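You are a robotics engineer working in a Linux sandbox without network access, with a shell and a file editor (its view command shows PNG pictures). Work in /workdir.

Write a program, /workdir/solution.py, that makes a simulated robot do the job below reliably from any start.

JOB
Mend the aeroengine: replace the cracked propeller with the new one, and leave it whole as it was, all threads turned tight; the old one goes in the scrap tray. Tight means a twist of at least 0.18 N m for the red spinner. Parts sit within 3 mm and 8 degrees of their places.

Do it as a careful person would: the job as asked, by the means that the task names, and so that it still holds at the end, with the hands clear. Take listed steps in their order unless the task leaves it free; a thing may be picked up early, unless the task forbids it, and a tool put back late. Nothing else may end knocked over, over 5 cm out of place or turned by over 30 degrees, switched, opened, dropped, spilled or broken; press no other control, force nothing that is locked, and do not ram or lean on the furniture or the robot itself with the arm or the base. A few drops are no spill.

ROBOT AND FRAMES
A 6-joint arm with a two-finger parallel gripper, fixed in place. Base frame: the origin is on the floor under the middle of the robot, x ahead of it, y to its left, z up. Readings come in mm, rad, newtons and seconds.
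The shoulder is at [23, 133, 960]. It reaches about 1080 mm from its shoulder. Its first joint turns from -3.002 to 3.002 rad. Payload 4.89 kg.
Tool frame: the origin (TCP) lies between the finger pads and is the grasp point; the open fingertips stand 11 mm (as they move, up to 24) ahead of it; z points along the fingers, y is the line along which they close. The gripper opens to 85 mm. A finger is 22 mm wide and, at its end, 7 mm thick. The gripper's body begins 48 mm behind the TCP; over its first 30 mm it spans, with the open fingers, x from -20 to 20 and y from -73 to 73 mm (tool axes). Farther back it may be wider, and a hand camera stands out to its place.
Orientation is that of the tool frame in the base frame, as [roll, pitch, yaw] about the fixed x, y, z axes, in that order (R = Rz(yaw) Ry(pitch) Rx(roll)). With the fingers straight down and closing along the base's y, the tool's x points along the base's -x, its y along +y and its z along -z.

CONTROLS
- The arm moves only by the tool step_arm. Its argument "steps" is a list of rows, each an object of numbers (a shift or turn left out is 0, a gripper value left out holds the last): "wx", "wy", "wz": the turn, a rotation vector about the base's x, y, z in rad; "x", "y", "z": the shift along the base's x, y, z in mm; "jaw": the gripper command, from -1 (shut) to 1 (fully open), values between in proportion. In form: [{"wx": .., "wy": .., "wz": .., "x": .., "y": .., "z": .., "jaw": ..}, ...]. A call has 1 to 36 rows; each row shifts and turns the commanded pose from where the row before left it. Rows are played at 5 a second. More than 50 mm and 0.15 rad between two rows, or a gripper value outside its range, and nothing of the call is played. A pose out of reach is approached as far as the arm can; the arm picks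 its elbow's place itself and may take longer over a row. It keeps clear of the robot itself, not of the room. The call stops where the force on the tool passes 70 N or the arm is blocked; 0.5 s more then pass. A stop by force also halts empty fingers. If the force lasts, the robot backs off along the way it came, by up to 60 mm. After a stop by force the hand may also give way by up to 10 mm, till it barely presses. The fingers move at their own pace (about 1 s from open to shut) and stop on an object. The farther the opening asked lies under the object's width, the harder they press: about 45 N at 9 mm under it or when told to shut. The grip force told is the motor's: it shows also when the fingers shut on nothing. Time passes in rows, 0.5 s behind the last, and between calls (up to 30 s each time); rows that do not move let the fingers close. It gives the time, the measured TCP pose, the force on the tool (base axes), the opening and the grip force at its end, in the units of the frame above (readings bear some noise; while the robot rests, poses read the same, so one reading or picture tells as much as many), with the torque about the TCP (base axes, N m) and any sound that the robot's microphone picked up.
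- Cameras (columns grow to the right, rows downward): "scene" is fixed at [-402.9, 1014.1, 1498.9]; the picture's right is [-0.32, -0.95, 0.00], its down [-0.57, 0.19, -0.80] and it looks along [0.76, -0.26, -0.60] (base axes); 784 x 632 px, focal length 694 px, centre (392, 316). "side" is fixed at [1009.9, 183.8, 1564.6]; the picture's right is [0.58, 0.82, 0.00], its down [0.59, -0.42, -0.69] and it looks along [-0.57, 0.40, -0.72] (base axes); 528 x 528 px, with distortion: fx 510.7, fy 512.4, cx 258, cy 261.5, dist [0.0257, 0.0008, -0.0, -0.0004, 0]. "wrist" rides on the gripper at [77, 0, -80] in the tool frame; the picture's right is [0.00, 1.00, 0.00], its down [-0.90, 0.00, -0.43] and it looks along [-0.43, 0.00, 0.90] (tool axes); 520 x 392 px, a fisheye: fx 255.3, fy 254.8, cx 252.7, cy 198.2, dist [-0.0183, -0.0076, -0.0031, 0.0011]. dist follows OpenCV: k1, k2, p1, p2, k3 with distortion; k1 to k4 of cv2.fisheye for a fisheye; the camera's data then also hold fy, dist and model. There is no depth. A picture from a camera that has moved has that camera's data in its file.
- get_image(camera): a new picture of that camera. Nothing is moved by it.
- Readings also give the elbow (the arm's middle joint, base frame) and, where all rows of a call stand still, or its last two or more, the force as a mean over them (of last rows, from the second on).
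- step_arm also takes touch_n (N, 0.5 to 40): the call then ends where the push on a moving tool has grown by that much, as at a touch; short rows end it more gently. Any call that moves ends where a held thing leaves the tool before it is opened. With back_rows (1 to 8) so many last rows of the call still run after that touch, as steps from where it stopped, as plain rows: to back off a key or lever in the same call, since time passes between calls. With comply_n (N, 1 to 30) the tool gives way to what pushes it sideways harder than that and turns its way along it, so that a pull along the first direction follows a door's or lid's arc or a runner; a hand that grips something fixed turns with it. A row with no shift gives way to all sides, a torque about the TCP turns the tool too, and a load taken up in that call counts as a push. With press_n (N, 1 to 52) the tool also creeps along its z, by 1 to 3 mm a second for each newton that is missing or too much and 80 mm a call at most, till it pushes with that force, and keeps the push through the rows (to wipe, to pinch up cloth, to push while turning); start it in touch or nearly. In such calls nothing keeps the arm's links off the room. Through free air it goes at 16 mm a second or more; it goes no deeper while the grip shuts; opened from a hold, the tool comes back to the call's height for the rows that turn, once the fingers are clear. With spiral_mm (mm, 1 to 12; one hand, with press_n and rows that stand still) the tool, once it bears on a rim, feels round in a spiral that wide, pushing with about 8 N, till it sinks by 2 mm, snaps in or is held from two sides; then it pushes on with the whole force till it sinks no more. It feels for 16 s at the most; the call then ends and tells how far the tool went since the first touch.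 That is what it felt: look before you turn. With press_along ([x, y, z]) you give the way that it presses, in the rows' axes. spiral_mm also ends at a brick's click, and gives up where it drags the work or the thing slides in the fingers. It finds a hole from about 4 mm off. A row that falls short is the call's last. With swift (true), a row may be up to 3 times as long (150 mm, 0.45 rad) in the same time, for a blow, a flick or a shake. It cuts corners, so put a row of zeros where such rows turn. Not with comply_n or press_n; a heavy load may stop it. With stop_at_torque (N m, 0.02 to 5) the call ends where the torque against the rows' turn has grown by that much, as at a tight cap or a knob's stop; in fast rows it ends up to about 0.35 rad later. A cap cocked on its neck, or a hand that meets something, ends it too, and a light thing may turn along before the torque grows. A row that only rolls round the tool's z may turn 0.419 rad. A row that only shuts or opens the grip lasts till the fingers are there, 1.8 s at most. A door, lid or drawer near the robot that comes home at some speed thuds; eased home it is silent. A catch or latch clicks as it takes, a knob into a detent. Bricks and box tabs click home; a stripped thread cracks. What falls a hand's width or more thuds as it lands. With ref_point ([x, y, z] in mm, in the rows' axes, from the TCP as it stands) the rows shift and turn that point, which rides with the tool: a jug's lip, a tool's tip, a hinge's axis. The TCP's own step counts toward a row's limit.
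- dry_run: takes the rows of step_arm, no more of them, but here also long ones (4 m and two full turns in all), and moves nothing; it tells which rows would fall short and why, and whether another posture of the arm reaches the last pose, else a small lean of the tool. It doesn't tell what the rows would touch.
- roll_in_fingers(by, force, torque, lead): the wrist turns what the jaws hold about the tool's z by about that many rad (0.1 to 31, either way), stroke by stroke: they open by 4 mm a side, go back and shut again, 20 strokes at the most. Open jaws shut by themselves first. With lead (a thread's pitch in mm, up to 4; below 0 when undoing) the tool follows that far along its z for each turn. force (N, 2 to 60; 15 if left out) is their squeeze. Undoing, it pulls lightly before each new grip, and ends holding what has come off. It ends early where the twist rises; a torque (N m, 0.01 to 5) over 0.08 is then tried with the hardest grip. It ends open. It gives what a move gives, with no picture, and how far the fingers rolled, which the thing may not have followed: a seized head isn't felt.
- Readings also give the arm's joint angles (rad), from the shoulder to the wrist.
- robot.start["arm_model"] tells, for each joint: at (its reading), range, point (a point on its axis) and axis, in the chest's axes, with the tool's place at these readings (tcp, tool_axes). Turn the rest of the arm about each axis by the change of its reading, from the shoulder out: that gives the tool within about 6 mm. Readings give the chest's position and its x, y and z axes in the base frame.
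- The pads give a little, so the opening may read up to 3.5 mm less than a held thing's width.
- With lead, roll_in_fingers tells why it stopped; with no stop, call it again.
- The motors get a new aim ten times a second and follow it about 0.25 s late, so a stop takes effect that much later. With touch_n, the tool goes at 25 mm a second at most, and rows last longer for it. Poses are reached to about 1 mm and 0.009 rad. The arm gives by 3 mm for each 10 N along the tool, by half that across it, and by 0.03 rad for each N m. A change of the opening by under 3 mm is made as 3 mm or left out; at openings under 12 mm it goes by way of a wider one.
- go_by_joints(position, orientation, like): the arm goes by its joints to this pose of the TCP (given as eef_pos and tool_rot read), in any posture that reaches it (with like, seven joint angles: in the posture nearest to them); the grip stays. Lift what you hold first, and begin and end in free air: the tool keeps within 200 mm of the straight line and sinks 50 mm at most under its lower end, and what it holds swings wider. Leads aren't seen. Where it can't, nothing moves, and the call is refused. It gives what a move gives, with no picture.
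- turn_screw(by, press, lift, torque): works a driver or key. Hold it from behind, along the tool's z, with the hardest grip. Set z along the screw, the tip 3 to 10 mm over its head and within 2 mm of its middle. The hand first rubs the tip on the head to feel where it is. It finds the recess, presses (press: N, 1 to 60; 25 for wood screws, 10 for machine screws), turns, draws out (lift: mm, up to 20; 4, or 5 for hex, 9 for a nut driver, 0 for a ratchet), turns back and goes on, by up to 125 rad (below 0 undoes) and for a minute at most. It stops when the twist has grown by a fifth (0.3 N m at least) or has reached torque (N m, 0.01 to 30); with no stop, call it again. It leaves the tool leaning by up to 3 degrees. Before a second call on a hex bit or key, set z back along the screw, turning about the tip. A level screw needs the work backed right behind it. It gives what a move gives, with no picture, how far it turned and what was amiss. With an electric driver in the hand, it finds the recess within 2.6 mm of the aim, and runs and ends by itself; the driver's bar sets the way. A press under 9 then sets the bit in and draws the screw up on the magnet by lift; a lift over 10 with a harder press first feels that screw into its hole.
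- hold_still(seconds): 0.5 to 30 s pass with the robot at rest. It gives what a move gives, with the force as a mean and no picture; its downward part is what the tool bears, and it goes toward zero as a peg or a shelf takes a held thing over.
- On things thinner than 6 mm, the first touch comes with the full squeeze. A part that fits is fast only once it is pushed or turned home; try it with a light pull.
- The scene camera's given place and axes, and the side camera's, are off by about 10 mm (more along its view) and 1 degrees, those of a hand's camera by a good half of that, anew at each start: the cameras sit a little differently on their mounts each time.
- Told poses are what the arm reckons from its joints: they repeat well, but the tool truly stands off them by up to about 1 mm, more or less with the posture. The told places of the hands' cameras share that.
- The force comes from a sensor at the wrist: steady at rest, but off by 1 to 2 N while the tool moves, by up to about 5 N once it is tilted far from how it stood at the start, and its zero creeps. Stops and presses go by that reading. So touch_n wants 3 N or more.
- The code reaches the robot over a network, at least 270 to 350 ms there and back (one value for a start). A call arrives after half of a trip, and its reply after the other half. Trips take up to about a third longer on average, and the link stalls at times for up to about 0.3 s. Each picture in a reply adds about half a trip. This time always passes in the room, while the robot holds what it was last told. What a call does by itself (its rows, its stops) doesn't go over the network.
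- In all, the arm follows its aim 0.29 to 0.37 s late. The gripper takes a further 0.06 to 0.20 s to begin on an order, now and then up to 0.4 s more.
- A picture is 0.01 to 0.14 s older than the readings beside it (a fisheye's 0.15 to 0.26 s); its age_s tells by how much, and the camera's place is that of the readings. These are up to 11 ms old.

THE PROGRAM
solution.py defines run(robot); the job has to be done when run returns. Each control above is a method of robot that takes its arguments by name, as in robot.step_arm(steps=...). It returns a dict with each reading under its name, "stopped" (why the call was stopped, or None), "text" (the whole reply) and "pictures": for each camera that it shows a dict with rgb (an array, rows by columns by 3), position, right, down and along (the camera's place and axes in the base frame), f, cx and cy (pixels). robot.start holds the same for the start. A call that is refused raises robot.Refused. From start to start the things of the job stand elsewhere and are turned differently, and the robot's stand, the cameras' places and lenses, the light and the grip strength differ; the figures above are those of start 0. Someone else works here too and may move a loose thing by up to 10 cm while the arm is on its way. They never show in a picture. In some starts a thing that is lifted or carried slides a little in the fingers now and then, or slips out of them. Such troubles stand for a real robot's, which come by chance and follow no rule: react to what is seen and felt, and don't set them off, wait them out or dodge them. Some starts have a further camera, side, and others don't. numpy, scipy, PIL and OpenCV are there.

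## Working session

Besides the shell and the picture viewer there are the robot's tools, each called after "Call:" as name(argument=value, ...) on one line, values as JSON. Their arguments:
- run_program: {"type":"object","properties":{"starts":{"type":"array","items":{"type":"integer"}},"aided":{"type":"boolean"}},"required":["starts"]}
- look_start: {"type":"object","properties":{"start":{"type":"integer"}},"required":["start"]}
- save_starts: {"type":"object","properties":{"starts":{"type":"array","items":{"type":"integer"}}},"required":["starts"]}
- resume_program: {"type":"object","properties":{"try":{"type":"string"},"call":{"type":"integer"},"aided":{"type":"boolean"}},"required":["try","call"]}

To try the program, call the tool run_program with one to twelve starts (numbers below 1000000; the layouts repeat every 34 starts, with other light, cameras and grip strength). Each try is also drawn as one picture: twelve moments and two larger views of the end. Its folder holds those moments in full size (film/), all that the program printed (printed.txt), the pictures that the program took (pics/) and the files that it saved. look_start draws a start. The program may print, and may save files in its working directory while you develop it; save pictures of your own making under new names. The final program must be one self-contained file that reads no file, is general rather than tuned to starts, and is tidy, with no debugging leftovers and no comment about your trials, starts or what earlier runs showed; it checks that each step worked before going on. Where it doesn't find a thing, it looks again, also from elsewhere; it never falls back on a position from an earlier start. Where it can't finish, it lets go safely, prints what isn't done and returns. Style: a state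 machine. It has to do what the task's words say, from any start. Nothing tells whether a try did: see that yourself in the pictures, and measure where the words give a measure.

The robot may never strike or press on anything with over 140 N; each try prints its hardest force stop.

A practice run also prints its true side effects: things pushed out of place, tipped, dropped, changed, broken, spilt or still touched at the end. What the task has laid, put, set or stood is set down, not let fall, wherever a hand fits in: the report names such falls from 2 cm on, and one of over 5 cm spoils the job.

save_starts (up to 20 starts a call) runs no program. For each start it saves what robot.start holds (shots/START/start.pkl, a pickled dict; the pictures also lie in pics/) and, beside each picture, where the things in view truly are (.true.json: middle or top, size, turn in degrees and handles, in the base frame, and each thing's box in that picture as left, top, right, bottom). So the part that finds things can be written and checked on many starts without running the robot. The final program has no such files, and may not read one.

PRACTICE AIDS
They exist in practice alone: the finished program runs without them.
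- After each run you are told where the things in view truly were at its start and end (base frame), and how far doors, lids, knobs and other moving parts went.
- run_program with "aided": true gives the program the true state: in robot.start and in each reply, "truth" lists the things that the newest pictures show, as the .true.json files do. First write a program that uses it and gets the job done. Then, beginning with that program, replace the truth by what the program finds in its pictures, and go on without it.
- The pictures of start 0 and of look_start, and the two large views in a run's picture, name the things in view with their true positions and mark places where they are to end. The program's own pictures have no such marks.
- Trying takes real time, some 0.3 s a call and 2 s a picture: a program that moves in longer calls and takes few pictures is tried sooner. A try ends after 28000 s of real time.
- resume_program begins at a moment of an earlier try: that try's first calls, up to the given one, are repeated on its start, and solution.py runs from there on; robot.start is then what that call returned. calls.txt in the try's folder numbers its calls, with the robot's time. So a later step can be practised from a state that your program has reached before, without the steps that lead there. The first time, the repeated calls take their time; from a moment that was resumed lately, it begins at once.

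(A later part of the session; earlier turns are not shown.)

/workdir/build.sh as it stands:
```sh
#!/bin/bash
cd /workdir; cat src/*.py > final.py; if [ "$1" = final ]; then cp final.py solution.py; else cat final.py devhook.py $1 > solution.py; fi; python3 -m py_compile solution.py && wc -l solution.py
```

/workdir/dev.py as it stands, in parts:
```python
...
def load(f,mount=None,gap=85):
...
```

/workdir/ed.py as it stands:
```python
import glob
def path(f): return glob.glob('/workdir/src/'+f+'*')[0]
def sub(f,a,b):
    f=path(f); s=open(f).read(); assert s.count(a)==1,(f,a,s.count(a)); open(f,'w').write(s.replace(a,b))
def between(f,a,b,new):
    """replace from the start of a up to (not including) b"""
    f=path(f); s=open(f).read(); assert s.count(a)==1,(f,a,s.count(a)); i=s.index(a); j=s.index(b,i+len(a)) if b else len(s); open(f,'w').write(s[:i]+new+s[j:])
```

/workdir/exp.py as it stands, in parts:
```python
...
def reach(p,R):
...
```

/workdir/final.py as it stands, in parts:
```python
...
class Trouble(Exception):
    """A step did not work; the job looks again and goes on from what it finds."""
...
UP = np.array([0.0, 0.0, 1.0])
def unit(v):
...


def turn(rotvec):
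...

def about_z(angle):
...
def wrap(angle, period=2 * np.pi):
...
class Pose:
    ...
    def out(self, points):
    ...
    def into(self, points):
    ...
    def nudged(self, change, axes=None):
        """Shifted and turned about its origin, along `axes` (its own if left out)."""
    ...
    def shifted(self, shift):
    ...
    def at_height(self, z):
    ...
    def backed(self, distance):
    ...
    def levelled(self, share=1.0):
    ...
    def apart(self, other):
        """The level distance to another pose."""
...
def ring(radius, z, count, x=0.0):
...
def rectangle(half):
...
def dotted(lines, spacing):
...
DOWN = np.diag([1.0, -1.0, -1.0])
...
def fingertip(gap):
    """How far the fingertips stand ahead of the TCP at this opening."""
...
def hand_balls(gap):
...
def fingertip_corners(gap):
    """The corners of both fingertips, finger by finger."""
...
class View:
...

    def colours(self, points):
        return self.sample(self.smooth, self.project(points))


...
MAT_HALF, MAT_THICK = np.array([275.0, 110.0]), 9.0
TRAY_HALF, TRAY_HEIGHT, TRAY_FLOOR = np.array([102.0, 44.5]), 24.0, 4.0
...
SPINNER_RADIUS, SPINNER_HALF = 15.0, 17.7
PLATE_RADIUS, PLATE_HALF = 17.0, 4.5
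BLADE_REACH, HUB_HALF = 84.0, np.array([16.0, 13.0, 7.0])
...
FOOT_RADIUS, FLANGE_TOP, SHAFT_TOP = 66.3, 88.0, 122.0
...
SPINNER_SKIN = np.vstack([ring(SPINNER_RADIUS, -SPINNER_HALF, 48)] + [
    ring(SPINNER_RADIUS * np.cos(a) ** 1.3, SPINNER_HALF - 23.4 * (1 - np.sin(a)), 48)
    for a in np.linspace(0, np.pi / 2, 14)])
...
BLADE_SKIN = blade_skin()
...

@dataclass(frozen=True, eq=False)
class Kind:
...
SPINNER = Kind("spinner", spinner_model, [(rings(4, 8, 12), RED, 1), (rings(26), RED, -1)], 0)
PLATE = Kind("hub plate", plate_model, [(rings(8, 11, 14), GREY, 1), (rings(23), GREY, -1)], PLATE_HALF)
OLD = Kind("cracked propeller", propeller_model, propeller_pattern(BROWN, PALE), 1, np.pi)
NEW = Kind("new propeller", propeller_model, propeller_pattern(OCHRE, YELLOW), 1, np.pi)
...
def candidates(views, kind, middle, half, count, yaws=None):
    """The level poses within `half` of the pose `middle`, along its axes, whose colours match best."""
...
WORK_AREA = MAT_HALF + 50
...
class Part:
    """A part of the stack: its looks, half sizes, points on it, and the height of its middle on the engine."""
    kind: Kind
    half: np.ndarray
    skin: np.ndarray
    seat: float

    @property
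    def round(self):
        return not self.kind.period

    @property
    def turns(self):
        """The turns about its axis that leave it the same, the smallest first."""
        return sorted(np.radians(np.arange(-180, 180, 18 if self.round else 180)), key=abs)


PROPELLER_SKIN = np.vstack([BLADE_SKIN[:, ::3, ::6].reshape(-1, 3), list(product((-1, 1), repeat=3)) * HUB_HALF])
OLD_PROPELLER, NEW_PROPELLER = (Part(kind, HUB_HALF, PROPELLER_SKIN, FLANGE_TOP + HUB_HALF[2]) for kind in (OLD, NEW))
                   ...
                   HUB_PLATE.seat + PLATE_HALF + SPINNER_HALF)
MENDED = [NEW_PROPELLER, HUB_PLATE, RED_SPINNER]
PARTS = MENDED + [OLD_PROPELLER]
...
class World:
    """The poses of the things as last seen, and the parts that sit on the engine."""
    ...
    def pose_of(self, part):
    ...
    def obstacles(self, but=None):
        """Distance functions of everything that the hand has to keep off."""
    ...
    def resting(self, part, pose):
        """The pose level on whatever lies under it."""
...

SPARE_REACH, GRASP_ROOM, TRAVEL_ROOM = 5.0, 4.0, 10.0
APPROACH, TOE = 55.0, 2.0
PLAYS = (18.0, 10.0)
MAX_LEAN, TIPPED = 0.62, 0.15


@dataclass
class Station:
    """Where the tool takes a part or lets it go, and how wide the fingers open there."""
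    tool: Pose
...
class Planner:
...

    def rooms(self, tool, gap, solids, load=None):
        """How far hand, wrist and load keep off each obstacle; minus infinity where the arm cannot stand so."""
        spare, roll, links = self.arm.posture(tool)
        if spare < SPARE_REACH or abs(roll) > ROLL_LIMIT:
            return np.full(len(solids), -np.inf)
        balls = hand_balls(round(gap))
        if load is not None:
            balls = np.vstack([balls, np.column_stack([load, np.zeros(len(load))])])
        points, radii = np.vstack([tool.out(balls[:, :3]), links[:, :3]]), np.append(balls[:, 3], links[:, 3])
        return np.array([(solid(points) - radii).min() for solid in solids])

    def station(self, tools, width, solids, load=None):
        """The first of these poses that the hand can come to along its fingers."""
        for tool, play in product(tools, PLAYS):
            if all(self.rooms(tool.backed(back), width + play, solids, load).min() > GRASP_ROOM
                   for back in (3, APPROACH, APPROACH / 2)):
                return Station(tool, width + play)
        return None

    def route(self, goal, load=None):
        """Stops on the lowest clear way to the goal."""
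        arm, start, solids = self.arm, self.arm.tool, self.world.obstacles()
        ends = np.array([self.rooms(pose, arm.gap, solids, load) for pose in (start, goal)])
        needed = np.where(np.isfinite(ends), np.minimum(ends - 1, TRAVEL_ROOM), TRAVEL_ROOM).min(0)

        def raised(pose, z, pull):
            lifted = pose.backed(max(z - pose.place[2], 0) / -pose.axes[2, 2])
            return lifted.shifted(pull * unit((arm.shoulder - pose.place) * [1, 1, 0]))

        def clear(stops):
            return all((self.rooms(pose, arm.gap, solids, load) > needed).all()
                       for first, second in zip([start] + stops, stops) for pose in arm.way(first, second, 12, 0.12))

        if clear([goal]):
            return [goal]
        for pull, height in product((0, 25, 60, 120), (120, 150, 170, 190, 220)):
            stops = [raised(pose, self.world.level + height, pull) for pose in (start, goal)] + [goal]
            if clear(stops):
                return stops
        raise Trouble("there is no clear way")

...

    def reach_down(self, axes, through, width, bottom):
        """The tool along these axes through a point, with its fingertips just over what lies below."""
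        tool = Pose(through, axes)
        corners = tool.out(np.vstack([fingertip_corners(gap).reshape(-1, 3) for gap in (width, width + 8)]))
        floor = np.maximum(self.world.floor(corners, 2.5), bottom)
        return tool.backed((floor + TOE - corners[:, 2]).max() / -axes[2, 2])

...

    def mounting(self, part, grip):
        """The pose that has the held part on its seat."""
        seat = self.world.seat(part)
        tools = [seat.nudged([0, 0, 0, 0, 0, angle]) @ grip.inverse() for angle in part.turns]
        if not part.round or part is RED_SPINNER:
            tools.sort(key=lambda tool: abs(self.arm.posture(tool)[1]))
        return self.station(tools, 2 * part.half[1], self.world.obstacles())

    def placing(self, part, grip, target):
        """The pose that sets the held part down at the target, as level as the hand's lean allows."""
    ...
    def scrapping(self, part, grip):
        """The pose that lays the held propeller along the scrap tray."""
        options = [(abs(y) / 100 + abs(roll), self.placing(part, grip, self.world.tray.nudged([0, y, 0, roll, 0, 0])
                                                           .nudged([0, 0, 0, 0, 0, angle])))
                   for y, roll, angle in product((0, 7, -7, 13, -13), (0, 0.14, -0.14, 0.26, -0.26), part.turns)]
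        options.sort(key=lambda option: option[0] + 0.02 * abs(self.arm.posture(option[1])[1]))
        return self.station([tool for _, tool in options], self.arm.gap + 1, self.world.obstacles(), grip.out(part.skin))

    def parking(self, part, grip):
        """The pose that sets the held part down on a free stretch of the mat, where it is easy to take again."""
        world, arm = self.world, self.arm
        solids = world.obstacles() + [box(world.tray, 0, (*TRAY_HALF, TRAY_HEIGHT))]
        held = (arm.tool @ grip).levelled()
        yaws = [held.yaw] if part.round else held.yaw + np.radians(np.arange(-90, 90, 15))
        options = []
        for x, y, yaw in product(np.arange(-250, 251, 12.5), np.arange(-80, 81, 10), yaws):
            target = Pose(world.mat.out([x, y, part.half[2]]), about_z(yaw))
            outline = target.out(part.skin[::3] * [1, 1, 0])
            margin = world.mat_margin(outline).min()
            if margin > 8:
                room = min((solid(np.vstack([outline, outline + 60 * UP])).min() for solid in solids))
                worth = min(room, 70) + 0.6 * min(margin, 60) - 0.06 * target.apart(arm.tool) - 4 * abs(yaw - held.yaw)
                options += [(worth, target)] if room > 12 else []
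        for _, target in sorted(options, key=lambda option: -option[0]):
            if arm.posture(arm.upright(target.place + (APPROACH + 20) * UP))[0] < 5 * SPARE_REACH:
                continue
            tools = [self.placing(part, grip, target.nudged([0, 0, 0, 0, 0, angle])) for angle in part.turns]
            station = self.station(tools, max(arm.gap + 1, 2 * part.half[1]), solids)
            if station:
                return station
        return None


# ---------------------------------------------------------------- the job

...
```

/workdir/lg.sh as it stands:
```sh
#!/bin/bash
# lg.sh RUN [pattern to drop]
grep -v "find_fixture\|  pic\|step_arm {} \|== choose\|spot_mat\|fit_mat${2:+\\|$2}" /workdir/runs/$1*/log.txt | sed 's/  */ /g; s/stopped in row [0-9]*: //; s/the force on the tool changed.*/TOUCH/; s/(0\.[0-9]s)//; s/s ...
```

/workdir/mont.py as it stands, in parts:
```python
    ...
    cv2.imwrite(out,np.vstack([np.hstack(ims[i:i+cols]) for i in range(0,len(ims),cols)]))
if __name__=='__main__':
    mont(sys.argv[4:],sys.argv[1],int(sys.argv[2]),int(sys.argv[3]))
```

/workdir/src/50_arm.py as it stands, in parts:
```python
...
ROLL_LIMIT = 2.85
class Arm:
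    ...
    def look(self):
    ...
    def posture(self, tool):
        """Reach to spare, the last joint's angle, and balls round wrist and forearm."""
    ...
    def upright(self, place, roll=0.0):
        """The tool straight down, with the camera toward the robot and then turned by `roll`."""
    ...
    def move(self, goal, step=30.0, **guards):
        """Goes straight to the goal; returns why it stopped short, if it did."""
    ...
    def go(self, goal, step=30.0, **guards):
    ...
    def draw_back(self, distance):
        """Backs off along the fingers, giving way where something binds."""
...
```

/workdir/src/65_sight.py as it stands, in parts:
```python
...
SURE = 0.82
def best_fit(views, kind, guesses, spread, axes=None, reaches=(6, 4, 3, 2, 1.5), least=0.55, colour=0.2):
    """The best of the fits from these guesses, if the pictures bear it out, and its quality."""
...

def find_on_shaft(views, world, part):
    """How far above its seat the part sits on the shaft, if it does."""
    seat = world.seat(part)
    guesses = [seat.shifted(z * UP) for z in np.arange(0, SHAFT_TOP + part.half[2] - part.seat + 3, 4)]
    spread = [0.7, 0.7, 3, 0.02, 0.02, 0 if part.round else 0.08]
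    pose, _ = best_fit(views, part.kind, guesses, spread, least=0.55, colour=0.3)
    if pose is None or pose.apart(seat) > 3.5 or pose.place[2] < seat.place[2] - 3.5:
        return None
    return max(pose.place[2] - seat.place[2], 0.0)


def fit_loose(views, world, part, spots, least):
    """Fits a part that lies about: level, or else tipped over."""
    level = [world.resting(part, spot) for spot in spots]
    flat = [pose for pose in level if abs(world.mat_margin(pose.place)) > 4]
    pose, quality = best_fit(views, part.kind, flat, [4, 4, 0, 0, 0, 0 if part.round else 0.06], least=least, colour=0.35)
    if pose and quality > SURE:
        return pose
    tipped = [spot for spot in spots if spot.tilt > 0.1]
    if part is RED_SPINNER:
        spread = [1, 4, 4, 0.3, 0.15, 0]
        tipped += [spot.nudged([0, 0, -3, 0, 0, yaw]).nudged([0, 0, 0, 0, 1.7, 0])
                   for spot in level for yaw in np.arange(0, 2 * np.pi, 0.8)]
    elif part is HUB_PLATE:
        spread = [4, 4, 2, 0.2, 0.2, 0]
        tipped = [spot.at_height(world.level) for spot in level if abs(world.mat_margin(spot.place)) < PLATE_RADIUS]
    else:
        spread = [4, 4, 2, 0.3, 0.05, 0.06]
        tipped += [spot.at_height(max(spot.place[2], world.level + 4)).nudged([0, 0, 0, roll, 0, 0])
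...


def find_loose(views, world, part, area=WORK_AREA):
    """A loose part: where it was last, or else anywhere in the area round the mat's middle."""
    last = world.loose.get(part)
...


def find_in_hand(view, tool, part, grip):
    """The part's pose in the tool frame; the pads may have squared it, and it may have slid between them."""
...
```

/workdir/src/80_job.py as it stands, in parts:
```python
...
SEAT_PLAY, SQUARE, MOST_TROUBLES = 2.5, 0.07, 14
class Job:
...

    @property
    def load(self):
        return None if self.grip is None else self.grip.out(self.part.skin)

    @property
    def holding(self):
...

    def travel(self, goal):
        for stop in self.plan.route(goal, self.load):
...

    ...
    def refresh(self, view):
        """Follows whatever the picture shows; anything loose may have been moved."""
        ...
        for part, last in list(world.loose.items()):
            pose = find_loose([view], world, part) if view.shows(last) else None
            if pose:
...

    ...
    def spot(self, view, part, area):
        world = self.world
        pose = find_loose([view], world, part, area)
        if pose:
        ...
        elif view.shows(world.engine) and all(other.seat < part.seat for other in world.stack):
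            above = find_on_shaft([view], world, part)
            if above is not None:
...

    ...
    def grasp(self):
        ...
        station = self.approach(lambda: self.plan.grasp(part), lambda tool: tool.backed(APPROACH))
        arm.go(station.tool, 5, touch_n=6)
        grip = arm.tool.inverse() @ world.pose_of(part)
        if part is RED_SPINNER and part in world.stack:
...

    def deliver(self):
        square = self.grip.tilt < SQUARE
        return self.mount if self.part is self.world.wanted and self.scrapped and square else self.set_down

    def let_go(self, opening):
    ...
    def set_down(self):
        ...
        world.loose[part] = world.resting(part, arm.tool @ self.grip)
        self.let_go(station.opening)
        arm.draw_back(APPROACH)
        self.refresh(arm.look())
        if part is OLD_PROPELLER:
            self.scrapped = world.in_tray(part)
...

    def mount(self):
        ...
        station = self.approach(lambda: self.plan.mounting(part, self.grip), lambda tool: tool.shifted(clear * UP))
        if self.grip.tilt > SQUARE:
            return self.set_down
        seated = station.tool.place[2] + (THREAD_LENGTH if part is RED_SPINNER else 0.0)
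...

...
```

Call:
run_program(starts=[4,19,28,32], aided=true)

```text
start 4: the program ran to its end; ended at 423 s after 168 calls; force stops 0; side effects: none; picture: runs/015_start4/film.png
truly, at the start (base frame, mm): model aeroengine middle [522.0, 535.0, 850.0], turned -7.0 degrees; new propeller middle [299.0, 743.0, 794.0], turned 43.0 degrees; hub plate middle [521.0, 533.0, 895.0], turned -7.0 degrees; red spinner middle [521.0, 533.0, 918.0], turned -7.0 degrees; cracked propeller middle [521.0, 533.0, 884.0], turned -7.0 degrees; scrap tray top [672.0, 407.0, 793.0], turned -45.0 degrees; teal project board middle [517.0, 563.0, 784.0], turned -45.0 degrees
truly, at the end (base frame, mm): model aeroengine middle [522.0, 535.0, 850.0], turned -7.0 degrees; new propeller middle [291.0, 773.0, 787.0], turned 42.0 degrees; hub plate middle [344.0, 656.0, 793.0], turned -7.0 degrees; red spinner middle [436.0, 676.0, 807.0], turned 128.0 degrees; cracked propeller middle [673.0, 408.0, 800.0], turned 45.0 degrees; scrap tray top [672.0, 407.0, 793.0], turned -45.0 degrees; teal project board middle [517.0, 563.0, 784.0], turned -45.0 degrees; scrap tray middle [672.0, 407.0, 801.0], turned -45.0 degrees; pencil middle [725.0, 689.0, 784.0], turned 43.0 degrees; steel parts dish middle [636.0, 771.0, 801.0], turned -45.0 degrees; timer dial middle [537.0, 841.0, 828.0], turned to 0.0 degrees (shut 0.0, open 355.0); kitchen timer middle [537.0, 841.0, 797.0], turned -45.0 degrees; magnifying glass middle [849.0, 636.0, 789.0], turned 25.0 degrees
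truly, parts that move: timer dial turns from 0 (shut) to 355 (open) degrees: 0 at the start, 0 to 0 on the way, 0 at the end; right mouse button turns from 0 (shut) to 2 (open) degrees: -0 at the start, -0 to -0 on the way, -0 at the end; scroll wheel turns from 0 (shut) to 360 (open) degrees: 0 at the start, 0 to 0 on the way, 0 at the end; left mouse button turns from 0 (shut) to 2 (open) degrees: -0 at the start, -0 to -0 on the way, -0 at the end
Trouble in grasp: the hand has no room for the new propeller.
Trouble in grasp: the hand has no room for the new propeller.
Trouble in grasp: the hand has no room for the new propeller.
Trouble in grasp: the hand has no room for the new propeller.
Trouble in grasp: the hand has no room for the new propeller.
Trouble in grasp: the hand has no room for the new propeller.
Trouble in grasp: the hand has no room for the new propeller.
Trouble in grasp: the hand has no room for the new propeller.
Trouble in grasp: the hand has no room for the new propeller.
Trouble in grasp: the hand has no room for the new propeller.
Trouble in grasp: the hand has no room for the new propeller.
Trouble in grasp: the hand has no room for the new propeller.
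Trouble in grasp: the hand has no room for the new propeller.
Trouble in grasp: the hand has no room for the new propeller.
Not done: mounting the new propeller, mounting the hub plate, mounting the spinner, tightening the spinner

start 19: the program ran to its end; ended at 732 s after 329 calls; force stops 0; side effects: none; picture: runs/015_start19/film.png
truly, at the start (base frame, mm): model aeroengine middle [644.0, 611.0, 850.0], turned -97.0 degrees; new propeller middle [453.0, 747.0, 793.0], turned -138.0 degrees; hub plate middle [643.0, 611.0, 895.0], turned -97.0 degrees; red spinner middle [643.0, 611.0, 918.0], turned -97.0 degrees; cracked propeller middle [643.0, 611.0, 884.0], turned -97.0 degrees; scrap tray top [823.0, 406.0, 793.0], turned -46.0 degrees
truly, at the end (base frame, mm): model aeroengine middle [644.0, 611.0, 850.0], turned -97.0 degrees; new propeller middle [447.0, 756.0, 787.0], turned -134.0 degrees; hub plate middle [509.0, 688.0, 793.0], turned -97.0 degrees; red spinner middle [734.0, 486.0, 807.0], turned 67.0 degrees; cracked propeller middle [825.0, 407.0, 800.0], turned -137.0 degrees; scrap tray top [823.0, 406.0, 793.0], turned -46.0 degrees; timer dial middle [678.0, 842.0, 828.0], turned to 0.0 degrees (shut 0.0, open 355.0); kitchen timer middle [678.0, 842.0, 797.0], turned -45.0 degrees; aeroengine leaflet middle [293.0, 954.0, 913.0], turned -47.0 degrees; teal project board middle [670.0, 564.0, 784.0], turned -46.0 degrees; black computer mouse middle [635.0, 963.0, 801.0], turned -42.0 degrees; right mouse button middle [665.0, 970.0, 810.0], turned to -0.0 degrees (shut 0.0, open 2.0); left mouse button middle [638.0, 992.0, 810.0], turned to -0.0 degrees (shut 0.0, open 2.0); steel parts dish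 middle [778.0, 771.0, 801.0], turned -45.0 degrees; steel tweezers middle [524.0, 1107.0, 788.0], turned 88.0 degrees; tweezer leg middle [529.0, 1099.0, 788.0], turned to -0.0 degrees (shut 0.0, open 6.0)
truly, parts that move: timer dial turns from 0 (shut) to 355 (open) degrees: 0 at the start, 0 to 0 on the way, 0 at the end; right mouse button turns from 0 (shut) to 2 (open) degrees: -0 at the start, -0 to -0 on the way, -0 at the end; left mouse button turns from 0 (shut) to 2 (open) degrees: -0 at the start, -0 to -0 on the way, -0 at the end; scroll wheel turns from 0 (shut) to 360 (open) degrees: 0 at the start, 0 to 0 on the way, 0 at the end; tweezer leg turns from 0 (shut) to 6 (open) degrees: -0 at the start, -0 to -0 on the way, -0 at the end
Trouble in grasp: the fingers missed the new propeller.
Trouble in grasp: the fingers missed the new propeller.
Trouble in grasp: the fingers missed the new propeller.
Trouble in grasp: the fingers missed the new propeller.
Trouble in grasp: the fingers missed the new propeller.
Trouble in grasp: the fingers missed the new propeller.
Trouble in grasp: the fingers missed the new propeller.
Trouble in grasp: the fingers missed the new propeller.
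Trouble in grasp: the fingers missed the new propeller.
Trouble in grasp: the fingers missed the new propeller.
Trouble in grasp: the fingers missed the new propeller.
Trouble in grasp: the fingers missed the new propeller.
Trouble in grasp: the fingers missed the new propeller.
Trouble in grasp: the fingers missed the new propeller.
Not done: mounting the new propeller, mounting the hub plate, mounting the spinner, tightening the spinner

start 28: the program ran to its end; ended at 698 s after 251 calls; force stops 0; side effects: none; picture: runs/015_start28/film.png
truly, at the start (base frame, mm): model aeroengine middle [434.0, 696.0, 850.0], turned -85.0 degrees; new propeller middle [374.0, 910.0, 792.0], turned 44.0 degrees; hub plate middle [432.0, 696.0, 895.0], turned -85.0 degrees; red spinner middle [432.0, 696.0, 918.0], turned -85.0 degrees; cracked propeller middle [432.0, 696.0, 884.0], turned -85.0 degrees; scrap tray top [667.0, 490.0, 793.0], turned -46.0 degrees
truly, at the end (base frame, mm): model aeroengine middle [433.0, 696.0, 850.0], turned -85.0 degrees; new propeller middle [431.0, 696.0, 884.0], turned 95.0 degrees; hub plate middle [432.0, 696.0, 895.0], turned -85.0 degrees; red spinner middle [432.0, 696.0, 918.0], turned 53.0 degrees; cracked propeller middle [668.0, 489.0, 800.0], turned -136.0 degrees; scrap tray top [666.0, 490.0, 793.0], turned -46.0 degrees; scrap tray middle [666.0, 490.0, 801.0], turned -46.0 degrees; teal project board middle [513.0, 648.0, 784.0], turned -46.0 degrees; pencil middle [725.0, 760.0, 784.0], turned 43.0 degrees; magnifying glass middle [849.0, 707.0, 789.0], turned 25.0 degrees; steel parts dish middle [636.0, 841.0, 801.0], turned -45.0 degrees
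truly, parts that move: timer dial turns from 0 (shut) to 355 (open) degrees: 0 at the start, 0 to 0 on the way, 0 at the end; right mouse button turns from 0 (shut) to 2 (open) degrees: -0 at the start, -0 to -0 on the way, -0 at the end; left mouse button turns from 0 (shut) to 2 (open) degrees: -0 at the start, -0 to -0 on the way, -0 at the end; scroll wheel turns from 0 (shut) to 360 (open) degrees: 0 at the start, 0 to 0 on the way, 0 at the end; tweezer leg turns from 0 (shut) to 6 (open) degrees: -0 at the start, -0 to -0 on the way, -0 at the end
Trouble in grasp: the fingers missed the new propeller.
Trouble in grasp: the new propeller is gone from its place.
The new propeller is on, the spinner is tight and the cracked propeller lies in the tray.

start 32: the program ran to its end; ended at 631 s after 203 calls; force stops 0; side effects: none; picture: runs/015_start32/film.png
truly, at the start (base frame, mm): model aeroengine middle [419.0, 661.0, 850.0], turned -10.0 degrees; new propeller middle [296.0, 811.0, 794.0], turned -137.0 degrees; hub plate middle [419.0, 660.0, 895.0], turned -10.0 degrees; red spinner middle [419.0, 660.0, 918.0], turned -10.0 degrees; cracked propeller middle [419.0, 660.0, 884.0], turned -10.0 degrees; scrap tray top [649.0, 454.0, 793.0], turned -43.0 degrees
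truly, at the end (base frame, mm): model aeroengine middle [419.0, 661.0, 850.0], turned -10.0 degrees; new propeller middle [419.0, 659.0, 884.0], turned -11.0 degrees; hub plate middle [419.0, 659.0, 895.0], turned -11.0 degrees; red spinner middle [419.0, 660.0, 918.0], turned 112.0 degrees; cracked propeller middle [647.0, 452.0, 800.0], turned 48.0 degrees; scrap tray top [649.0, 454.0, 793.0], turned -43.0 degrees; scrap tray middle [649.0, 454.0, 801.0], turned -43.0 degrees; teal project board middle [487.0, 604.0, 784.0], turned -43.0 degrees; pencil middle [689.0, 725.0, 784.0], turned 43.0 degrees; magnifying glass middle [813.0, 672.0, 789.0], turned 25.0 degrees; steel parts dish middle [601.0, 806.0, 801.0], turned -45.0 degrees
truly, parts that move: timer dial turns from 0 (shut) to 355 (open) degrees: 0 at the start, 0 to 0 on the way, 0 at the end; right mouse button turns from 0 (shut) to 2 (open) degrees: -0 at the start, -0 to -0 on the way, -0 at the end; scroll wheel turns from 0 (shut) to 360 (open) degrees: 0 at the start, 0 to 0 on the way, 0 at the end; left mouse button turns from 0 (shut) to 2 (open) degrees: -0 at the start, -0 to -0 on the way, -0 at the end; turntable switch turns from 0 (shut) to 24 (open) degrees: -0 at the start, -0 to -0 on the way, -0 at the end
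The new propeller is on, the spinner is tight and the cracked propeller lies in the tray.
```

```bash
cd /workdir && for s in 4 19 28 32; do echo "--- $s"; ./lg.sh 015_start$s 'find_loose [shc]' | awk '/grasp new/{f=1} f' | head -$([ $s = 4 ] && echo 6 || echo 24); done
```

```text
--- 4
 312 #95 grasp new propeller -> S(P[300.3 741.7 816.9][174. 0. -138.] o47) 
 321 #99 TRUTH new propeller [291. 773. 787.] 42.0 0
 321 #99 find_loose new propeller -> P[290.5 772.3 787.3][0. 0. 41.8] q0.25 q0.29 q0.25 q0.30 q0.28 q0.22 q0.27 q0.34 
 321 #99 grasp new propeller -> None 
 321 #99 !! grasp the hand has no room for the new propeller
 321 #99 == recover
--- 19
 311 #98 grasp new propeller -> S(P[458.4 741. 820.4][164. 0. -139.] o48) 
 320 #102 find_loose new propeller -> P[453.6 746.5 792.3][-29.8 -2.6 41.1] q0.36 q0.85 
 320 #102 grasp new propeller -> S(P[458.9 740.5 820.4][164. 0. -138.9] o48) 
 328 #106 {'touch_n': 6} [458.8 740.1 821.4] gap 45.7 0.0  
 332 #108 !! grasp the fingers missed the new propeller
 332 #108 == recover
 340 #112 {'touch_n': 7} [468.8 728.9 872.8] gap 43.9 0.0  
 343 #114 TRUTH new propeller [448. 754. 787.] -131.0 0
 343 #114 find_loose new propeller -> P[451.9 748.7 794.6][-1.4 -3.8 45.9] q0.69 q0.53 q0.81 q0.82 
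 343 #114 == grasp
 343 #114 grasp new propeller -> S(P[457.2 743.6 820.3][164. 0. -134.1] o36) 
 350 #118 find_loose new propeller -> P[448.1 751.7 789.5][-1.9 -0. 49.3] q0.34 q0.36 q0.35 q0.85 
 350 #118 grasp new propeller -> S(P[451.2 741.1 821.8][163.8 9.6 -133.5] o36) 
 352 #120 find_loose new propeller -> P[447.9 752.7 787.4][0. 0. 49.4] q0.86 
 352 #120 grasp new propeller -> S(P[447.9 737.2 822.5][163.2 17.3 -135.7] o44) 
 357 #124 find_loose new propeller -> P[447.9 752.8 787.4][0. 0. 49.3] q0.85 
 357 #124 grasp new propeller -> S(P[447.8 737.3 822.5][163.2 17.3 -135.8] o44) 
 365 #128 {'touch_n': 6} [446.9 737.4 823.2] gap 43.9 0.0  
 368 #130 !! grasp the fingers missed the new propeller
 368 #130 == recover
 376 #134 {'touch_n': 7} [446.5 713.7 873.6] gap 44.3 0.0  
 380 #136 find_loose new propeller -> P[447.7 753.1 787.4][0. 0. 49.7] q0.87 
 380 #136 == grasp
 380 #136 grasp new propeller -> S(P[447.7 737.6 822.5][163.2 17.3 -135.4] o44) 
--- 28
 301 #99 grasp new propeller -> S(P[367.7 903.8 816.1][-180. 18. -135.8] o48) 
 309 #103 find_loose new propeller -> P[373.7 910. 790.9][-25.2 -0.5 44.1] q0.39 q0.97 
 309 #103 grasp new propeller -> S(P[367.8 904.3 816.1][-180. 18. -135.9] o47) 
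 317 #107 {'touch_n': 6} [367.5 904.5 815.3] gap 45.6 0.1  
 321 #109 !! grasp the fingers missed the new propeller
 321 #109 == recover
 329 #113 {'touch_n': 7} [355.8 892.7 871.2] gap 44.4 0.0  
 332 #115 TRUTH new propeller [362. 924. 787.] 41.0 0
 332 #115 find_loose new propeller -> None q0.38 q0.36 q0.51 q0.50 q0.42 q0.47 q0.60 q0.43 
 332 #115 == grasp
 332 #115 grasp new propeller -> S(P[367.8 904.3 816.1][-180. 18. -135.9] o47) 
 338 #119 find_loose new propeller -> None q0.33 q0.35 q0.37 q0.22 q0.37 q0.29 q0.33 q0.42 
 338 #119 !! grasp the new propeller is gone from its place
 338 #119 == recover
 347 #123 {'touch_n': 7} [343.8 879.8 920.8] gap 47.2 0.1  
 350 #125 == find
 355 #129 find_loose new propeller [325. 160.] -> P[362.9 917. 793.4][-1.6 0. 40.8] q0.31 q0.19 q0.42 q0.37 q0.33 q0.34 q0.31 q0.30 
 355 #129 == grasp
 355 #129 grasp new propeller -> S(P[361.4 912.3 817.4][173.9 9.9 -140.3] o44) 
 361 #133 find_loose new propeller -> P[358.7 920.6 791.4][-3.3 0.8 40.5] q0.30 q0.34 q0.32 q0.44 q0.27 q0.44 q0.40 q0.32 
 361 #133 grasp new propeller -> S(P[357.3 916.3 813.6][173.9 9.9 -140.5] o45) 
 364 #135 find_loose new propeller -> P[361.1 924.2 786.4][0. 0. 40.8] q0.87 
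 364 #135 grasp new propeller -> S(P[361.2 917.5 810.5][167.8 9.8 -141.3] o44) 
 366 #137 find_loose new propeller -> P[361. 924.3 786.4][0. 0. 40.8] q0.85 
--- 32
 301 #91 grasp new propeller -> S(P[296.1 812.1 813.1][-174. 0. -137.3] o47) 
 310 #95 find_loose new propeller -> P[296.7 810.5 794.5][-33.2 -3.4 43. ] q0.43 q0.92 
 310 #95 grasp new propeller -> S(P[295.4 811.9 813.1][-174. 0. -137.] o47) 
 319 #99 {'touch_n': 6} [295.5 811.6 812.2] gap 45.5 0.0  
 325 #102 {'touch_n': 7} [292.3 816.2 867.3] gap 29.2 36.3  
 325 #103 TRUTH new propeller [294. 815. 849.] -137.0 34
 325 #103 find_in_hand P[292.4 815.9 867.7][-173.9 -0.1 -137.5] new propeller P[-0.2 0.3 17.8][152.9 3.6 179.9] -> P[-0.1 0.1 17.4][152.5 3.5 179.9] q0.67 q0.82 q0.82 
 325 #103 == set_down
 325 #103 parking new propeller P[-0.1 0.1 17.4][152.5 3.5 179.9] -> S(P[303.5 747.9 820.9][152.5 -3.1 43.5] o48) (1.8s)
 334 #105 TRUTH new propeller [290. 759. 854.] 42.0 0
 334 #105 find_in_hand P[285.6 765. 870. ][152.4 -3. 43.6] new propeller P[-0.1 0.1 17.4][152.5 3.5 179.9] -> P[-0.2 0.2 17.4][152.8 3.4 179.8] q0.69 q0.85 
 334 #105 parking new propeller P[-0.2 0.2 17.4][152.8 3.4 179.8] -> S(P[303.6 748. 820.9][152.8 -3.1 43.6] o48) (1.6s)
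 342 #108 {'touch_n': 5} [300.9 750. 826.7] gap 29.2 37.1  
 344 #109 {'touch_n': 4.0} [301.2 750.3 819.8] gap 29.2 37.3  TOUCH
 350 #112 {'touch_n': 7} [280.8 766.3 868.4] gap 48.5 0.0  
 350 #113 TRUTH new propeller [307. 745. 796.] 43.0 0
 350 #113 find_loose new propeller -> P[308. 745. 796.4][0. 0. -137.6] q0.88 
 350 #113 == grasp
 350 #113 grasp new propeller -> S(P[308. 745. 815.][180. 0. -137.6] o36) 
 360 #117 find_loose new propeller -> P[307.2 744.8 796.4][0. 0. -137.5] q0.87 
 360 #117 grasp new propeller -> S(P[307.2 744.8 815. ][180. 0. -137.5] o36) 
 368 #121 {'touch_n': 6} [307.3 744.6 814.6] gap 36.3 0.1  
 374 #124 {'touch_n': 7} [307.3 744.8 869.7] gap 25.9 36.7  
 374 #125 TRUTH new propeller [307. 745. 851.] 43.0 0
```

```bash
cd /workdir && cat > lay.py <<'E'
from dev import *
def truth(s):
    T={}
    for f in glob.glob(f'/workdir/shots/{s}/pics/*.true.json'):
        for t in json.load(open(f))['things']:
            if 'centre' in t or t['name'] not in T: T[t['name']]=t
    return T
class FakeRobot:
    def __init__(s,n): s.start=pickle.load(open(f'/workdir/shots/{n}/start.pkl','rb'))
def layout(s):
    T=truth(s); P=lambda n:Pose(T[n].get('centre',T[n].get('top')),about_z(np.radians(T[n]['yaw'])))
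    w=World(); w.tray=P('scrap tray').nudged([0,0,0,0,0,np.pi/2]).at_height(789)
    w.mat=P('teal project board').at_height(789) if 'teal project board' in T else None
    w.leaflet=P('aeroengine leaflet').nudged([212,-95,0,0,0,0]).at_height(783) if 'aeroengine leaflet' in T else None
    w.engine=Pose(P('red spinner').place,P('model aeroengine').axes).nudged([0,0,0,0,0,np.pi/2]).at_height(789); w.pin_angle=np.pi/2
    p=P('new propeller'); t=T['new propeller'].get('tilt',0)
    if t and t>10:
        if p.axes[:,0]@w.mat.axes[:,1]<0: p=p.nudged([0,0,0,0,0,np.pi])
        p=p.nudged([0,0,0,-np.radians(t),0,0])
    w.loose[NEW_PROPELLER]=p
    return w
if __name__=='__main__':
    for s in range(34):
        T=truth(s)
        try:
            w=layout(s); p=w.loose[NEW_PROPELLER]
            print(s,'prop uv',w.mat.into(p.place).round(),'yaw',round(np.degrees(wrap(p.yaw-w.mat.yaw,np.pi))),'leaf',w.leaflet and w.leaflet.into(p.place)[:2].round(),'eng',w.mat.into(w.engine.place)[:2].round(), 'L',w.leaflet and w.mat.into(w.leaflet.place)[:2].round())
        except Exception as e: print(s,'ERR',repr(e))
E
python3 lay.py | sed 's/\. / /g; s/\.\]/]/g; s/  */ /g'
```

```text
0 ERR AttributeError("'NoneType' object has no attribute 'into'")
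1 ERR AttributeError("'NoneType' object has no attribute 'into'")
2 ERR AttributeError("'NoneType' object has no attribute 'into'")
3 ERR AttributeError("'NoneType' object has no attribute 'into'")
4 prop uv [-281 -27 5] yaw 88 leaf None eng [ 24 -18] L None
5 ERR AttributeError("'NoneType' object has no attribute 'into'")
6 ERR AttributeError("'NoneType' object has no attribute 'into'")
7 ERR AttributeError("'NoneType' object has no attribute 'into'")
8 prop uv [-245 -37 7] yaw 89 leaf None eng [-26 19] L None
9 ERR AttributeError("'NoneType' object has no attribute 'into'")
10 ERR AttributeError("'NoneType' object has no attribute 'into'")
11 ERR AttributeError("'NoneType' object has no attribute 'into'")
12 ERR AttributeError("'NoneType' object has no attribute 'into'")
13 ERR AttributeError("'NoneType' object has no attribute 'into'")
14 ERR AttributeError("'NoneType' object has no attribute 'into'")
15 ERR AttributeError("'NoneType' object has no attribute 'into'")
16 ERR AttributeError("'NoneType' object has no attribute 'into'")
17 ERR AttributeError("'NoneType' object has no attribute 'into'")
18 ERR AttributeError("'NoneType' object has no attribute 'into'")
19 ERR AttributeError("'NoneType' object has no attribute 'axes'")
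20 ERR AttributeError("'NoneType' object has no attribute 'into'")
21 ERR AttributeError("'NoneType' object has no attribute 'into'")
22 ERR AttributeError("'NoneType' object has no attribute 'into'")
23 ERR AttributeError("'NoneType' object has no attribute 'into'")
24 ERR AttributeError("'NoneType' object has no attribute 'into'")
25 ERR AttributeError("'NoneType' object has no attribute 'into'")
26 ERR AttributeError("'NoneType' object has no attribute 'into'")
27 ERR AttributeError("'NoneType' object has no attribute 'into'")
28 ERR AttributeError("'NoneType' object has no attribute 'axes'")
29 ERR AttributeError("'NoneType' object has no attribute 'into'")
30 ERR AttributeError("'NoneType' object has no attribute 'into'")
31 ERR AttributeError("'NoneType' object has no attribute 'into'")
32 ERR AttributeError("'NoneType' object has no attribute 'axes'")
33 ERR AttributeError("'NoneType' object has no attribute 'into'")
```

```bash
cd /workdir && python3 - <<'E'
from ed import *
between('65_sight','def fit_loose(','    if pose and quality > SURE','''def fit_loose(view, world, part, spots, least):
    """Fits a part that lies about: level, or else tipped over."""
    views, level = [view], [world.resting(part, spot) for spot in spots]
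    flat = [view.along_ray(spot.levelled(), world.level + floor + part.half[2])
            for spot in spots for floor in (0, -MAT_THICK, TRAY_FLOOR)]
    flat = [pose for pose in flat if abs(world.resting(part, pose).place[2] - pose.place[2]) < 1]
    pose, quality = best_fit(views, part.kind, flat, [4, 4, 0, 0, 0, 0 if part.round else 0.06], least=least, colour=0.35)
''')
between('65_sight','def find_loose(','def find_in_hand','''def find_loose(view, world, part, area=WORK_AREA):
    """A loose part: where it was last, or else anywhere in the area round the mat's middle."""
    last = world.loose.get(part)
    pose = last and fit_loose(view, world, part, [last], 0.62)
    if pose is None:
        yaws = [last.yaw - world.mat.yaw] if last and part.round else None
        spots = candidates([view], part.kind, world.mat.shifted(part.half[2] * UP), area, 4, yaws)
        pose = fit_loose(view, world, part, [spot for spot in spots if spot.apart(world.engine) > FOOT_RADIUS], 0.72)
    return pose


''')
sub('65_sight','def find_on_shaft(views,','def find_on_shaft(view,')
sub('65_sight','pose, _ = best_fit(views, part.kind, guesses, spread, least=0.55','pose, _ = best_fit([view], part.kind, guesses, spread, least=0.55')
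sub('80_job','find_on_shaft([view],','find_on_shaft(view,')
sub('80_job','find_loose([view], world, part) if','find_loose(view, world, part) if')
sub('80_job','find_loose([view], world, part, area)','find_loose(view, world, part, area)')
sub('10_view','''    def colours(self''','''    def along_ray(self, pose, z):
        """The pose at another height that shows at the same place in the picture."""
        ray = pose.place - self.camera.place
        return pose.shifted(ray * (z - pose.place[2]) / ray[2])

    def colours(self''')

# parts get a dense core for judging the bite
sub('60_world','''    """A part of the stack: its looks, half sizes, points on it, and the height of its middle on the engine."""
    kind: Kind
    half: np.ndarray
    skin: np.ndarray
    seat: float
''','''    """A part of the stack: its looks, and the height of its middle on the engine."""
    kind: Kind
    half: np.ndarray  # half sizes where it is gripped
    core: np.ndarray  # close points where it is gripped
    skin: np.ndarray  # sparse points all over it
    seat: float
''')
between('60_world','PROPELLER_SKIN =','MENDED =','''HUB_CORE = np.array([(x, y, z) for x in np.linspace(-16, 16, 17) for y, z in dotted(rectangle(HUB_HALF[1:]), 1)])
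PLATE_CORE = np.vstack([ring(PLATE_RADIUS, z, 48) for z in np.linspace(-PLATE_HALF, PLATE_HALF, 10)])
SPINNER_CORE = np.vstack([ring(SPINNER_RADIUS, z, 48) for z in np.arange(12) - SPINNER_HALF] + [SPINNER_SKIN])
PROPELLER_SKIN = np.vstack([BLADE_SKIN[:, ::3, ::6].reshape(-1, 3), list(product((-1, 1), repeat=3)) * HUB_HALF])
OLD_PROPELLER, NEW_PROPELLER = (
    Part(kind, HUB_HALF, HUB_CORE, PROPELLER_SKIN, FLANGE_TOP + HUB_HALF[2]) for kind in (OLD, NEW))
HUB_PLATE = Part(PLATE, np.array([PLATE_RADIUS, PLATE_RADIUS, PLATE_HALF]), PLATE_CORE,
                 PLATE_CORE.reshape(-1, 48, 3)[::9, ::4].reshape(-1, 3), NEW_PROPELLER.seat + HUB_HALF[2] + PLATE_HALF)
RED_SPINNER = Part(SPINNER, np.array([SPINNER_RADIUS, SPINNER_RADIUS, SPINNER_HALF]), SPINNER_CORE,
                   SPINNER_SKIN.reshape(-1, 48, 3)[::2, ::4].reshape(-1, 3), HUB_PLATE.seat + PLATE_HALF + SPINNER_HALF)
''')

between('70_plan','SPARE_REACH, GRASP','@dataclass','''SPARE_REACH, GRASP_ROOM, TRAVEL_ROOM = 5.0, 4.0, 10.0
APPROACH, TOE, LEAST_BITE = 55.0, 2.0, 3.5
PLAYS = (18.0, 10.0)
MAX_LEAN, TIPPED = 0.9, 0.15
PITCHES, ROLLS = np.radians(np.arange(-50, 51, 10)), np.radians(np.arange(-21, 22, 7))
CLUTTER_FROM, CLUTTER_HEIGHT = 150.0, 50.0


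''')
between('70_plan','    def rooms(','    def route(','''    def rooms(self, tool, gap, solids, load=None):
        """How far hand, wrist and load keep off each obstacle and the bench; minus infinity if out of reach."""
        spare, roll, links = self.arm.posture(tool)
        if spare < SPARE_REACH or abs(roll) > ROLL_LIMIT:
            return np.full(len(solids) + 1, -np.inf)
        balls = hand_balls(round(gap))
        if load is not None:
            balls = np.vstack([balls, np.column_stack([load, np.zeros(len(load))])])
        points, radii = np.vstack([tool.out(balls[:, :3]), links[:, :3]]), np.append(balls[:, 3], links[:, 3])
        _, back, height = self.world.mat.into(points).T
        over_bench = (height - radii - CLUTTER_HEIGHT * (back + radii > CLUTTER_FROM))[radii > 0]
        return np.array([(solid(points) - radii).min() for solid in solids] + [over_bench.min()])

    def first_clear(self, stations, solids, load=None):
        """The first of these stations that the hand can come to along its fingers."""
        for station in stations:
            if all(self.rooms(station.tool.backed(back), station.opening, solids, load).min() > GRASP_ROOM
                   for back in (3, APPROACH, APPROACH / 2)):
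                return station
        return None

    def release(self, tools, width, solids, load=None):
        return self.first_clear((Station(tool, width + play) for tool in tools for play in PLAYS), solids, load)

''')
between('70_plan','    def reach_down(','    def mounting(','''    def reach_down(self, tool, gaps, lowest):
        """The tool moved along its fingers till their tips are just over the floor, and not under `lowest`."""
        corners = tool.out(np.vstack([fingertip_corners(gap).reshape(-1, 3) for gap in gaps]))
        floor = np.maximum(self.world.floor(corners, 2.0) + 0.5, lowest)
        return tool.backed((floor - corners[:, 2]).max() / -tool.axes[2, 2])

    def grasps(self, part, pose, leans):
        """Grasps across the part in which both pads bite, the squarest and deepest first."""
        core, top = pose.out(part.core), pose.axes[:, 2]
        lowest = core[:, 2].min() + TOE + (part is RED_SPINNER)
        lying = part.round and pose.tilt > 1
        yaws = np.arctan2(top[1], top[0]) + np.array([0, np.pi]) if lying else pose.yaw + np.array(part.turns)
        options = []
        for (pitch, roll), yaw, play in product(leans, yaws, PLAYS):
            tool = Pose(pose.place, about_z(yaw) @ turn([roll, 0, 0]) @ turn([0, pitch, 0]) @ DOWN)
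            width = np.ptp(tool.into(core)[:, 1])
            if pose.tilt > TIPPED and not part.round:  # the low finger comes first, or the hub slides off its ledge
                tool = tool.shifted(-1.5 * unit(top * [1, 1, 0]))
            tool = self.reach_down(tool, (width, width + play), lowest)
            x, y, z = tool.into(core).T
            depth = np.where(np.abs(x) < 11, fingertip(width) - z, -1.0)
            if depth.max() < LEAST_BITE:
                continue
            bite = min(depth[side * y > (side * y[depth > 0]).max() - 1].max() for side in (-1, 1))
            askew = np.arccos(np.clip(-top @ tool.axes[:, 2], -1, 1)) + abs(top @ tool.axes[:, 1])
            cost = askew - 0.08 * min(bite, 7) + 0.02 * abs(self.arm.posture(tool)[1]) - 0.01 * play
            options += [(cost, Station(tool, width + play))] if bite > LEAST_BITE else []
        return [station for _, station in sorted(options, key=lambda option: option[0])]

    def square_grasp(self, part, pose):
        return self.first_clear(self.grasps(part, pose, [(0, 0)]), self.world.obstacles(but=part))

    def grasp(self, part):
        """A grasp from straight above, or else with the hand leaning."""
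        pose = self.world.pose_of(part)
        station = self.square_grasp(part, pose) if pose.tilt < TIPPED else None
        if station or part in self.world.stack:
            return station
        leans = product(PITCHES, [0] if part.round else ROLLS)
        return self.first_clear(self.grasps(part, pose, leans), self.world.obstacles(but=part))

''')
sub('70_plan','return self.station(tools, 2 * part.half[1],','return self.release(tools, 2 * part.half[1],')
sub('70_plan','return self.station([tool for _, tool in options]','return self.release([tool for _, tool in options]')
between('70_plan','''            if arm.posture(arm.upright(target.place''',None,'''            tools = [self.placing(part, grip, target.nudged([0, 0, 0, 0, 0, angle])) for angle in part.turns]
            station = self.release(tools, max(arm.gap + 1, 2 * part.half[1]), solids)
            if station and self.square_grasp(part, target):
                return station
        return None


''')
sub('80_job','''        arm.go(station.tool, 5, touch_n=6)
        grip =''','''        if arm.move(station.tool, 5, touch_n=6) and np.linalg.norm(station.tool.place - arm.tool.place) > 3:
            raise Trouble(f"the fingers met something beside the {part.kind.name}")
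        grip =''')
sub('80_job','''        square = self.grip.tilt < SQUARE
        return self.mount if self.part is self.world.wanted and self.scrapped and square else self.set_down
''','''        return self.mount if self.part is self.world.wanted and self.scrapped and self.held_well else self.set_down
''')
sub('80_job','''        if self.grip.tilt > SQUARE:
''','''        if not self.held_well:
''')
sub('80_job','''    def travel(self, goal):''','''    @property
    def held_well(self):
        return self.grip.tilt < SQUARE and self.grip.place[2] < fingertip(self.arm.gap) + 0.5

    def travel(self, goal):''')
sub('80_job','''        self.let_go(station.opening)
        arm.draw_back(APPROACH)
        self.refresh(arm.look())
''','''        sink = abs(arm.tool.axes[2, 1]) * (station.opening - arm.gap) / 2
        if sink > 2:  # the lower finger of a leaning hand needs room to open
            arm.go(arm.tool.shifted((sink - 1) * UP), 5)
        self.let_go(station.opening)
        arm.draw_back(APPROACH)
        self.refresh(arm.look())
''')
E
./build.sh
cat >> dev.py <<'E'
def world_of(d):
    w=World(); s=d['world']; f=lambda p: None if p is None else Pose(*p)
    w.mat,w.tray,w.leaflet,w.engine=[f(s[k]) for k in('mat','tray','leaflet','engine')]; w.pin_angle=s['pin_angle']
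    N={p.kind.name:p for p in PARTS}; w.stack={N[n]:0.0 for n in s['stack']}; w.loose={N[n]:f(p) for n,p in s['loose'].items()}; return w
class FakeRobot:
    def __init__(s,n=0): s.start=pickle.load(open(f'/workdir/shots/{n}/start.pkl','rb'))
def eul(p): return np.degrees(Rotation.from_matrix(p.axes).as_euler('xyz')).round(1)
def lean(tool,mat): a=-mat.axes.T@tool.axes[:,2]; return np.degrees(np.arctan2(a[:2],a[2])).round()
E
cat > t15.py <<'E'
from dev import *
arm=Arm(FakeRobot())
for s in (4,19,28,32):
    fs=sorted(glob.glob(f'runs/015_start{s}/*.pkl')); last=None
    for f in fs:
        w=world_of(pickle.load(open(f,'rb'))) if int(f[-7:-4])>5 else None
        if w and not w.stack and NEW_PROPELLER in w.loose:
            p=w.loose[NEW_PROPELLER]
            if last is not None and np.linalg.norm(p.place-last.place)<3: continue
            last=p; t=time.time(); st=Planner(arm,w).grasp(NEW_PROPELLER)
            print(s,f[-7:-4],w.mat.into(p.place).round(),eul(p),'leaf',w.leaflet.into(p.place)[:2].round(),'->',st and (st.tool.place.round(1),'lean u,v',lean(st.tool,w.mat),round(st.opening), 'cam',(st.tool.axes[:,0]@w.mat.axes[:,1]).round()),'%.1f'%(time.time()-t))
E
python3 t15.py | sed 's/array//g; s/  */ /g'
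```

```text
1508 solution.py
4 019 [-282. -31. 4.] [-39. -0.3 42. ] leaf [70. 82.] -> None 0.2
4 023 [-308. -16. -2.] [ 0. 0. 41.8] leaf [43. 94.] -> None 0.2
19 018 [-283. -30. 3.] [-29.8 -2.7 41. ] leaf [49. 69.] -> None 0.1
19 023 [-285. -29. 5.] [-1.4 -3.8 45.9] leaf [47. 69.] -> None 0.2
19 024 [-290. -30. 0.] [-1.9 -0. 49.3] leaf [42. 69.] -> None 0.1
19 034 [-292. -29. -2.] [ 0. 0. 47.9] leaf [40. 70.] -> None 0.1
28 017 [-286. 80. 3.] [-25.9 -0.1 44.2] leaf [ 90. 171.] -> (([368.5, 902.4, 814.6]), 'lean u,v', ([ 0., -20.]), 48, 'cam', np.float64(-1.0)) 0.1
28 025 [-298. 78. 5.] [-1.6 0. 40.8] leaf [ 77. 170.] -> (([361.7, 912.3, 815.6]), 'lean u,v', ([ 6., -10.]), 46, 'cam', np.float64(-1.0)) 0.1
28 026 [-304. 78. 3.] [-3.3 0.8 40.5] leaf [ 72. 170.] -> (([357.4, 915.6, 815.5]), 'lean u,v', ([ 6., -10.]), 46, 'cam', np.float64(-1.0)) 0.1
28 027 [-305. 82. -2.] [ 0. 0. 40.8] leaf [ 71. 174.] -> (([359.9, 919.5, 808.9]), 'lean u,v', ([ 6., -10.]), 38, 'cam', np.float64(-1.0)) 0.1
28 031 [-249. -11. 7.] [-0. 0. 39.6] leaf [119. 77.] -> (([332.7, 819.8, 814. ]), 'lean u,v', ([0., 0.]), 44, 'cam', np.float64(-1.0)) 0.0
32 017 [-280. 22. 4.] [-33.3 -2.8 42.7] leaf [ 99. 121.] -> (([297.1, 811.2, 811.3]), 'lean u,v', ([-7., 1.]), 48, 'cam', np.float64(-1.0)) 0.1
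32 023 [-228. -20. 7.] [ 0. 0. -137.8] leaf [154. 83.] -> (([307.3, 744.8, 815. ]), 'lean u,v', ([0., 0.]), 36, 'cam', np.float64(-1.0)) 0.0
```

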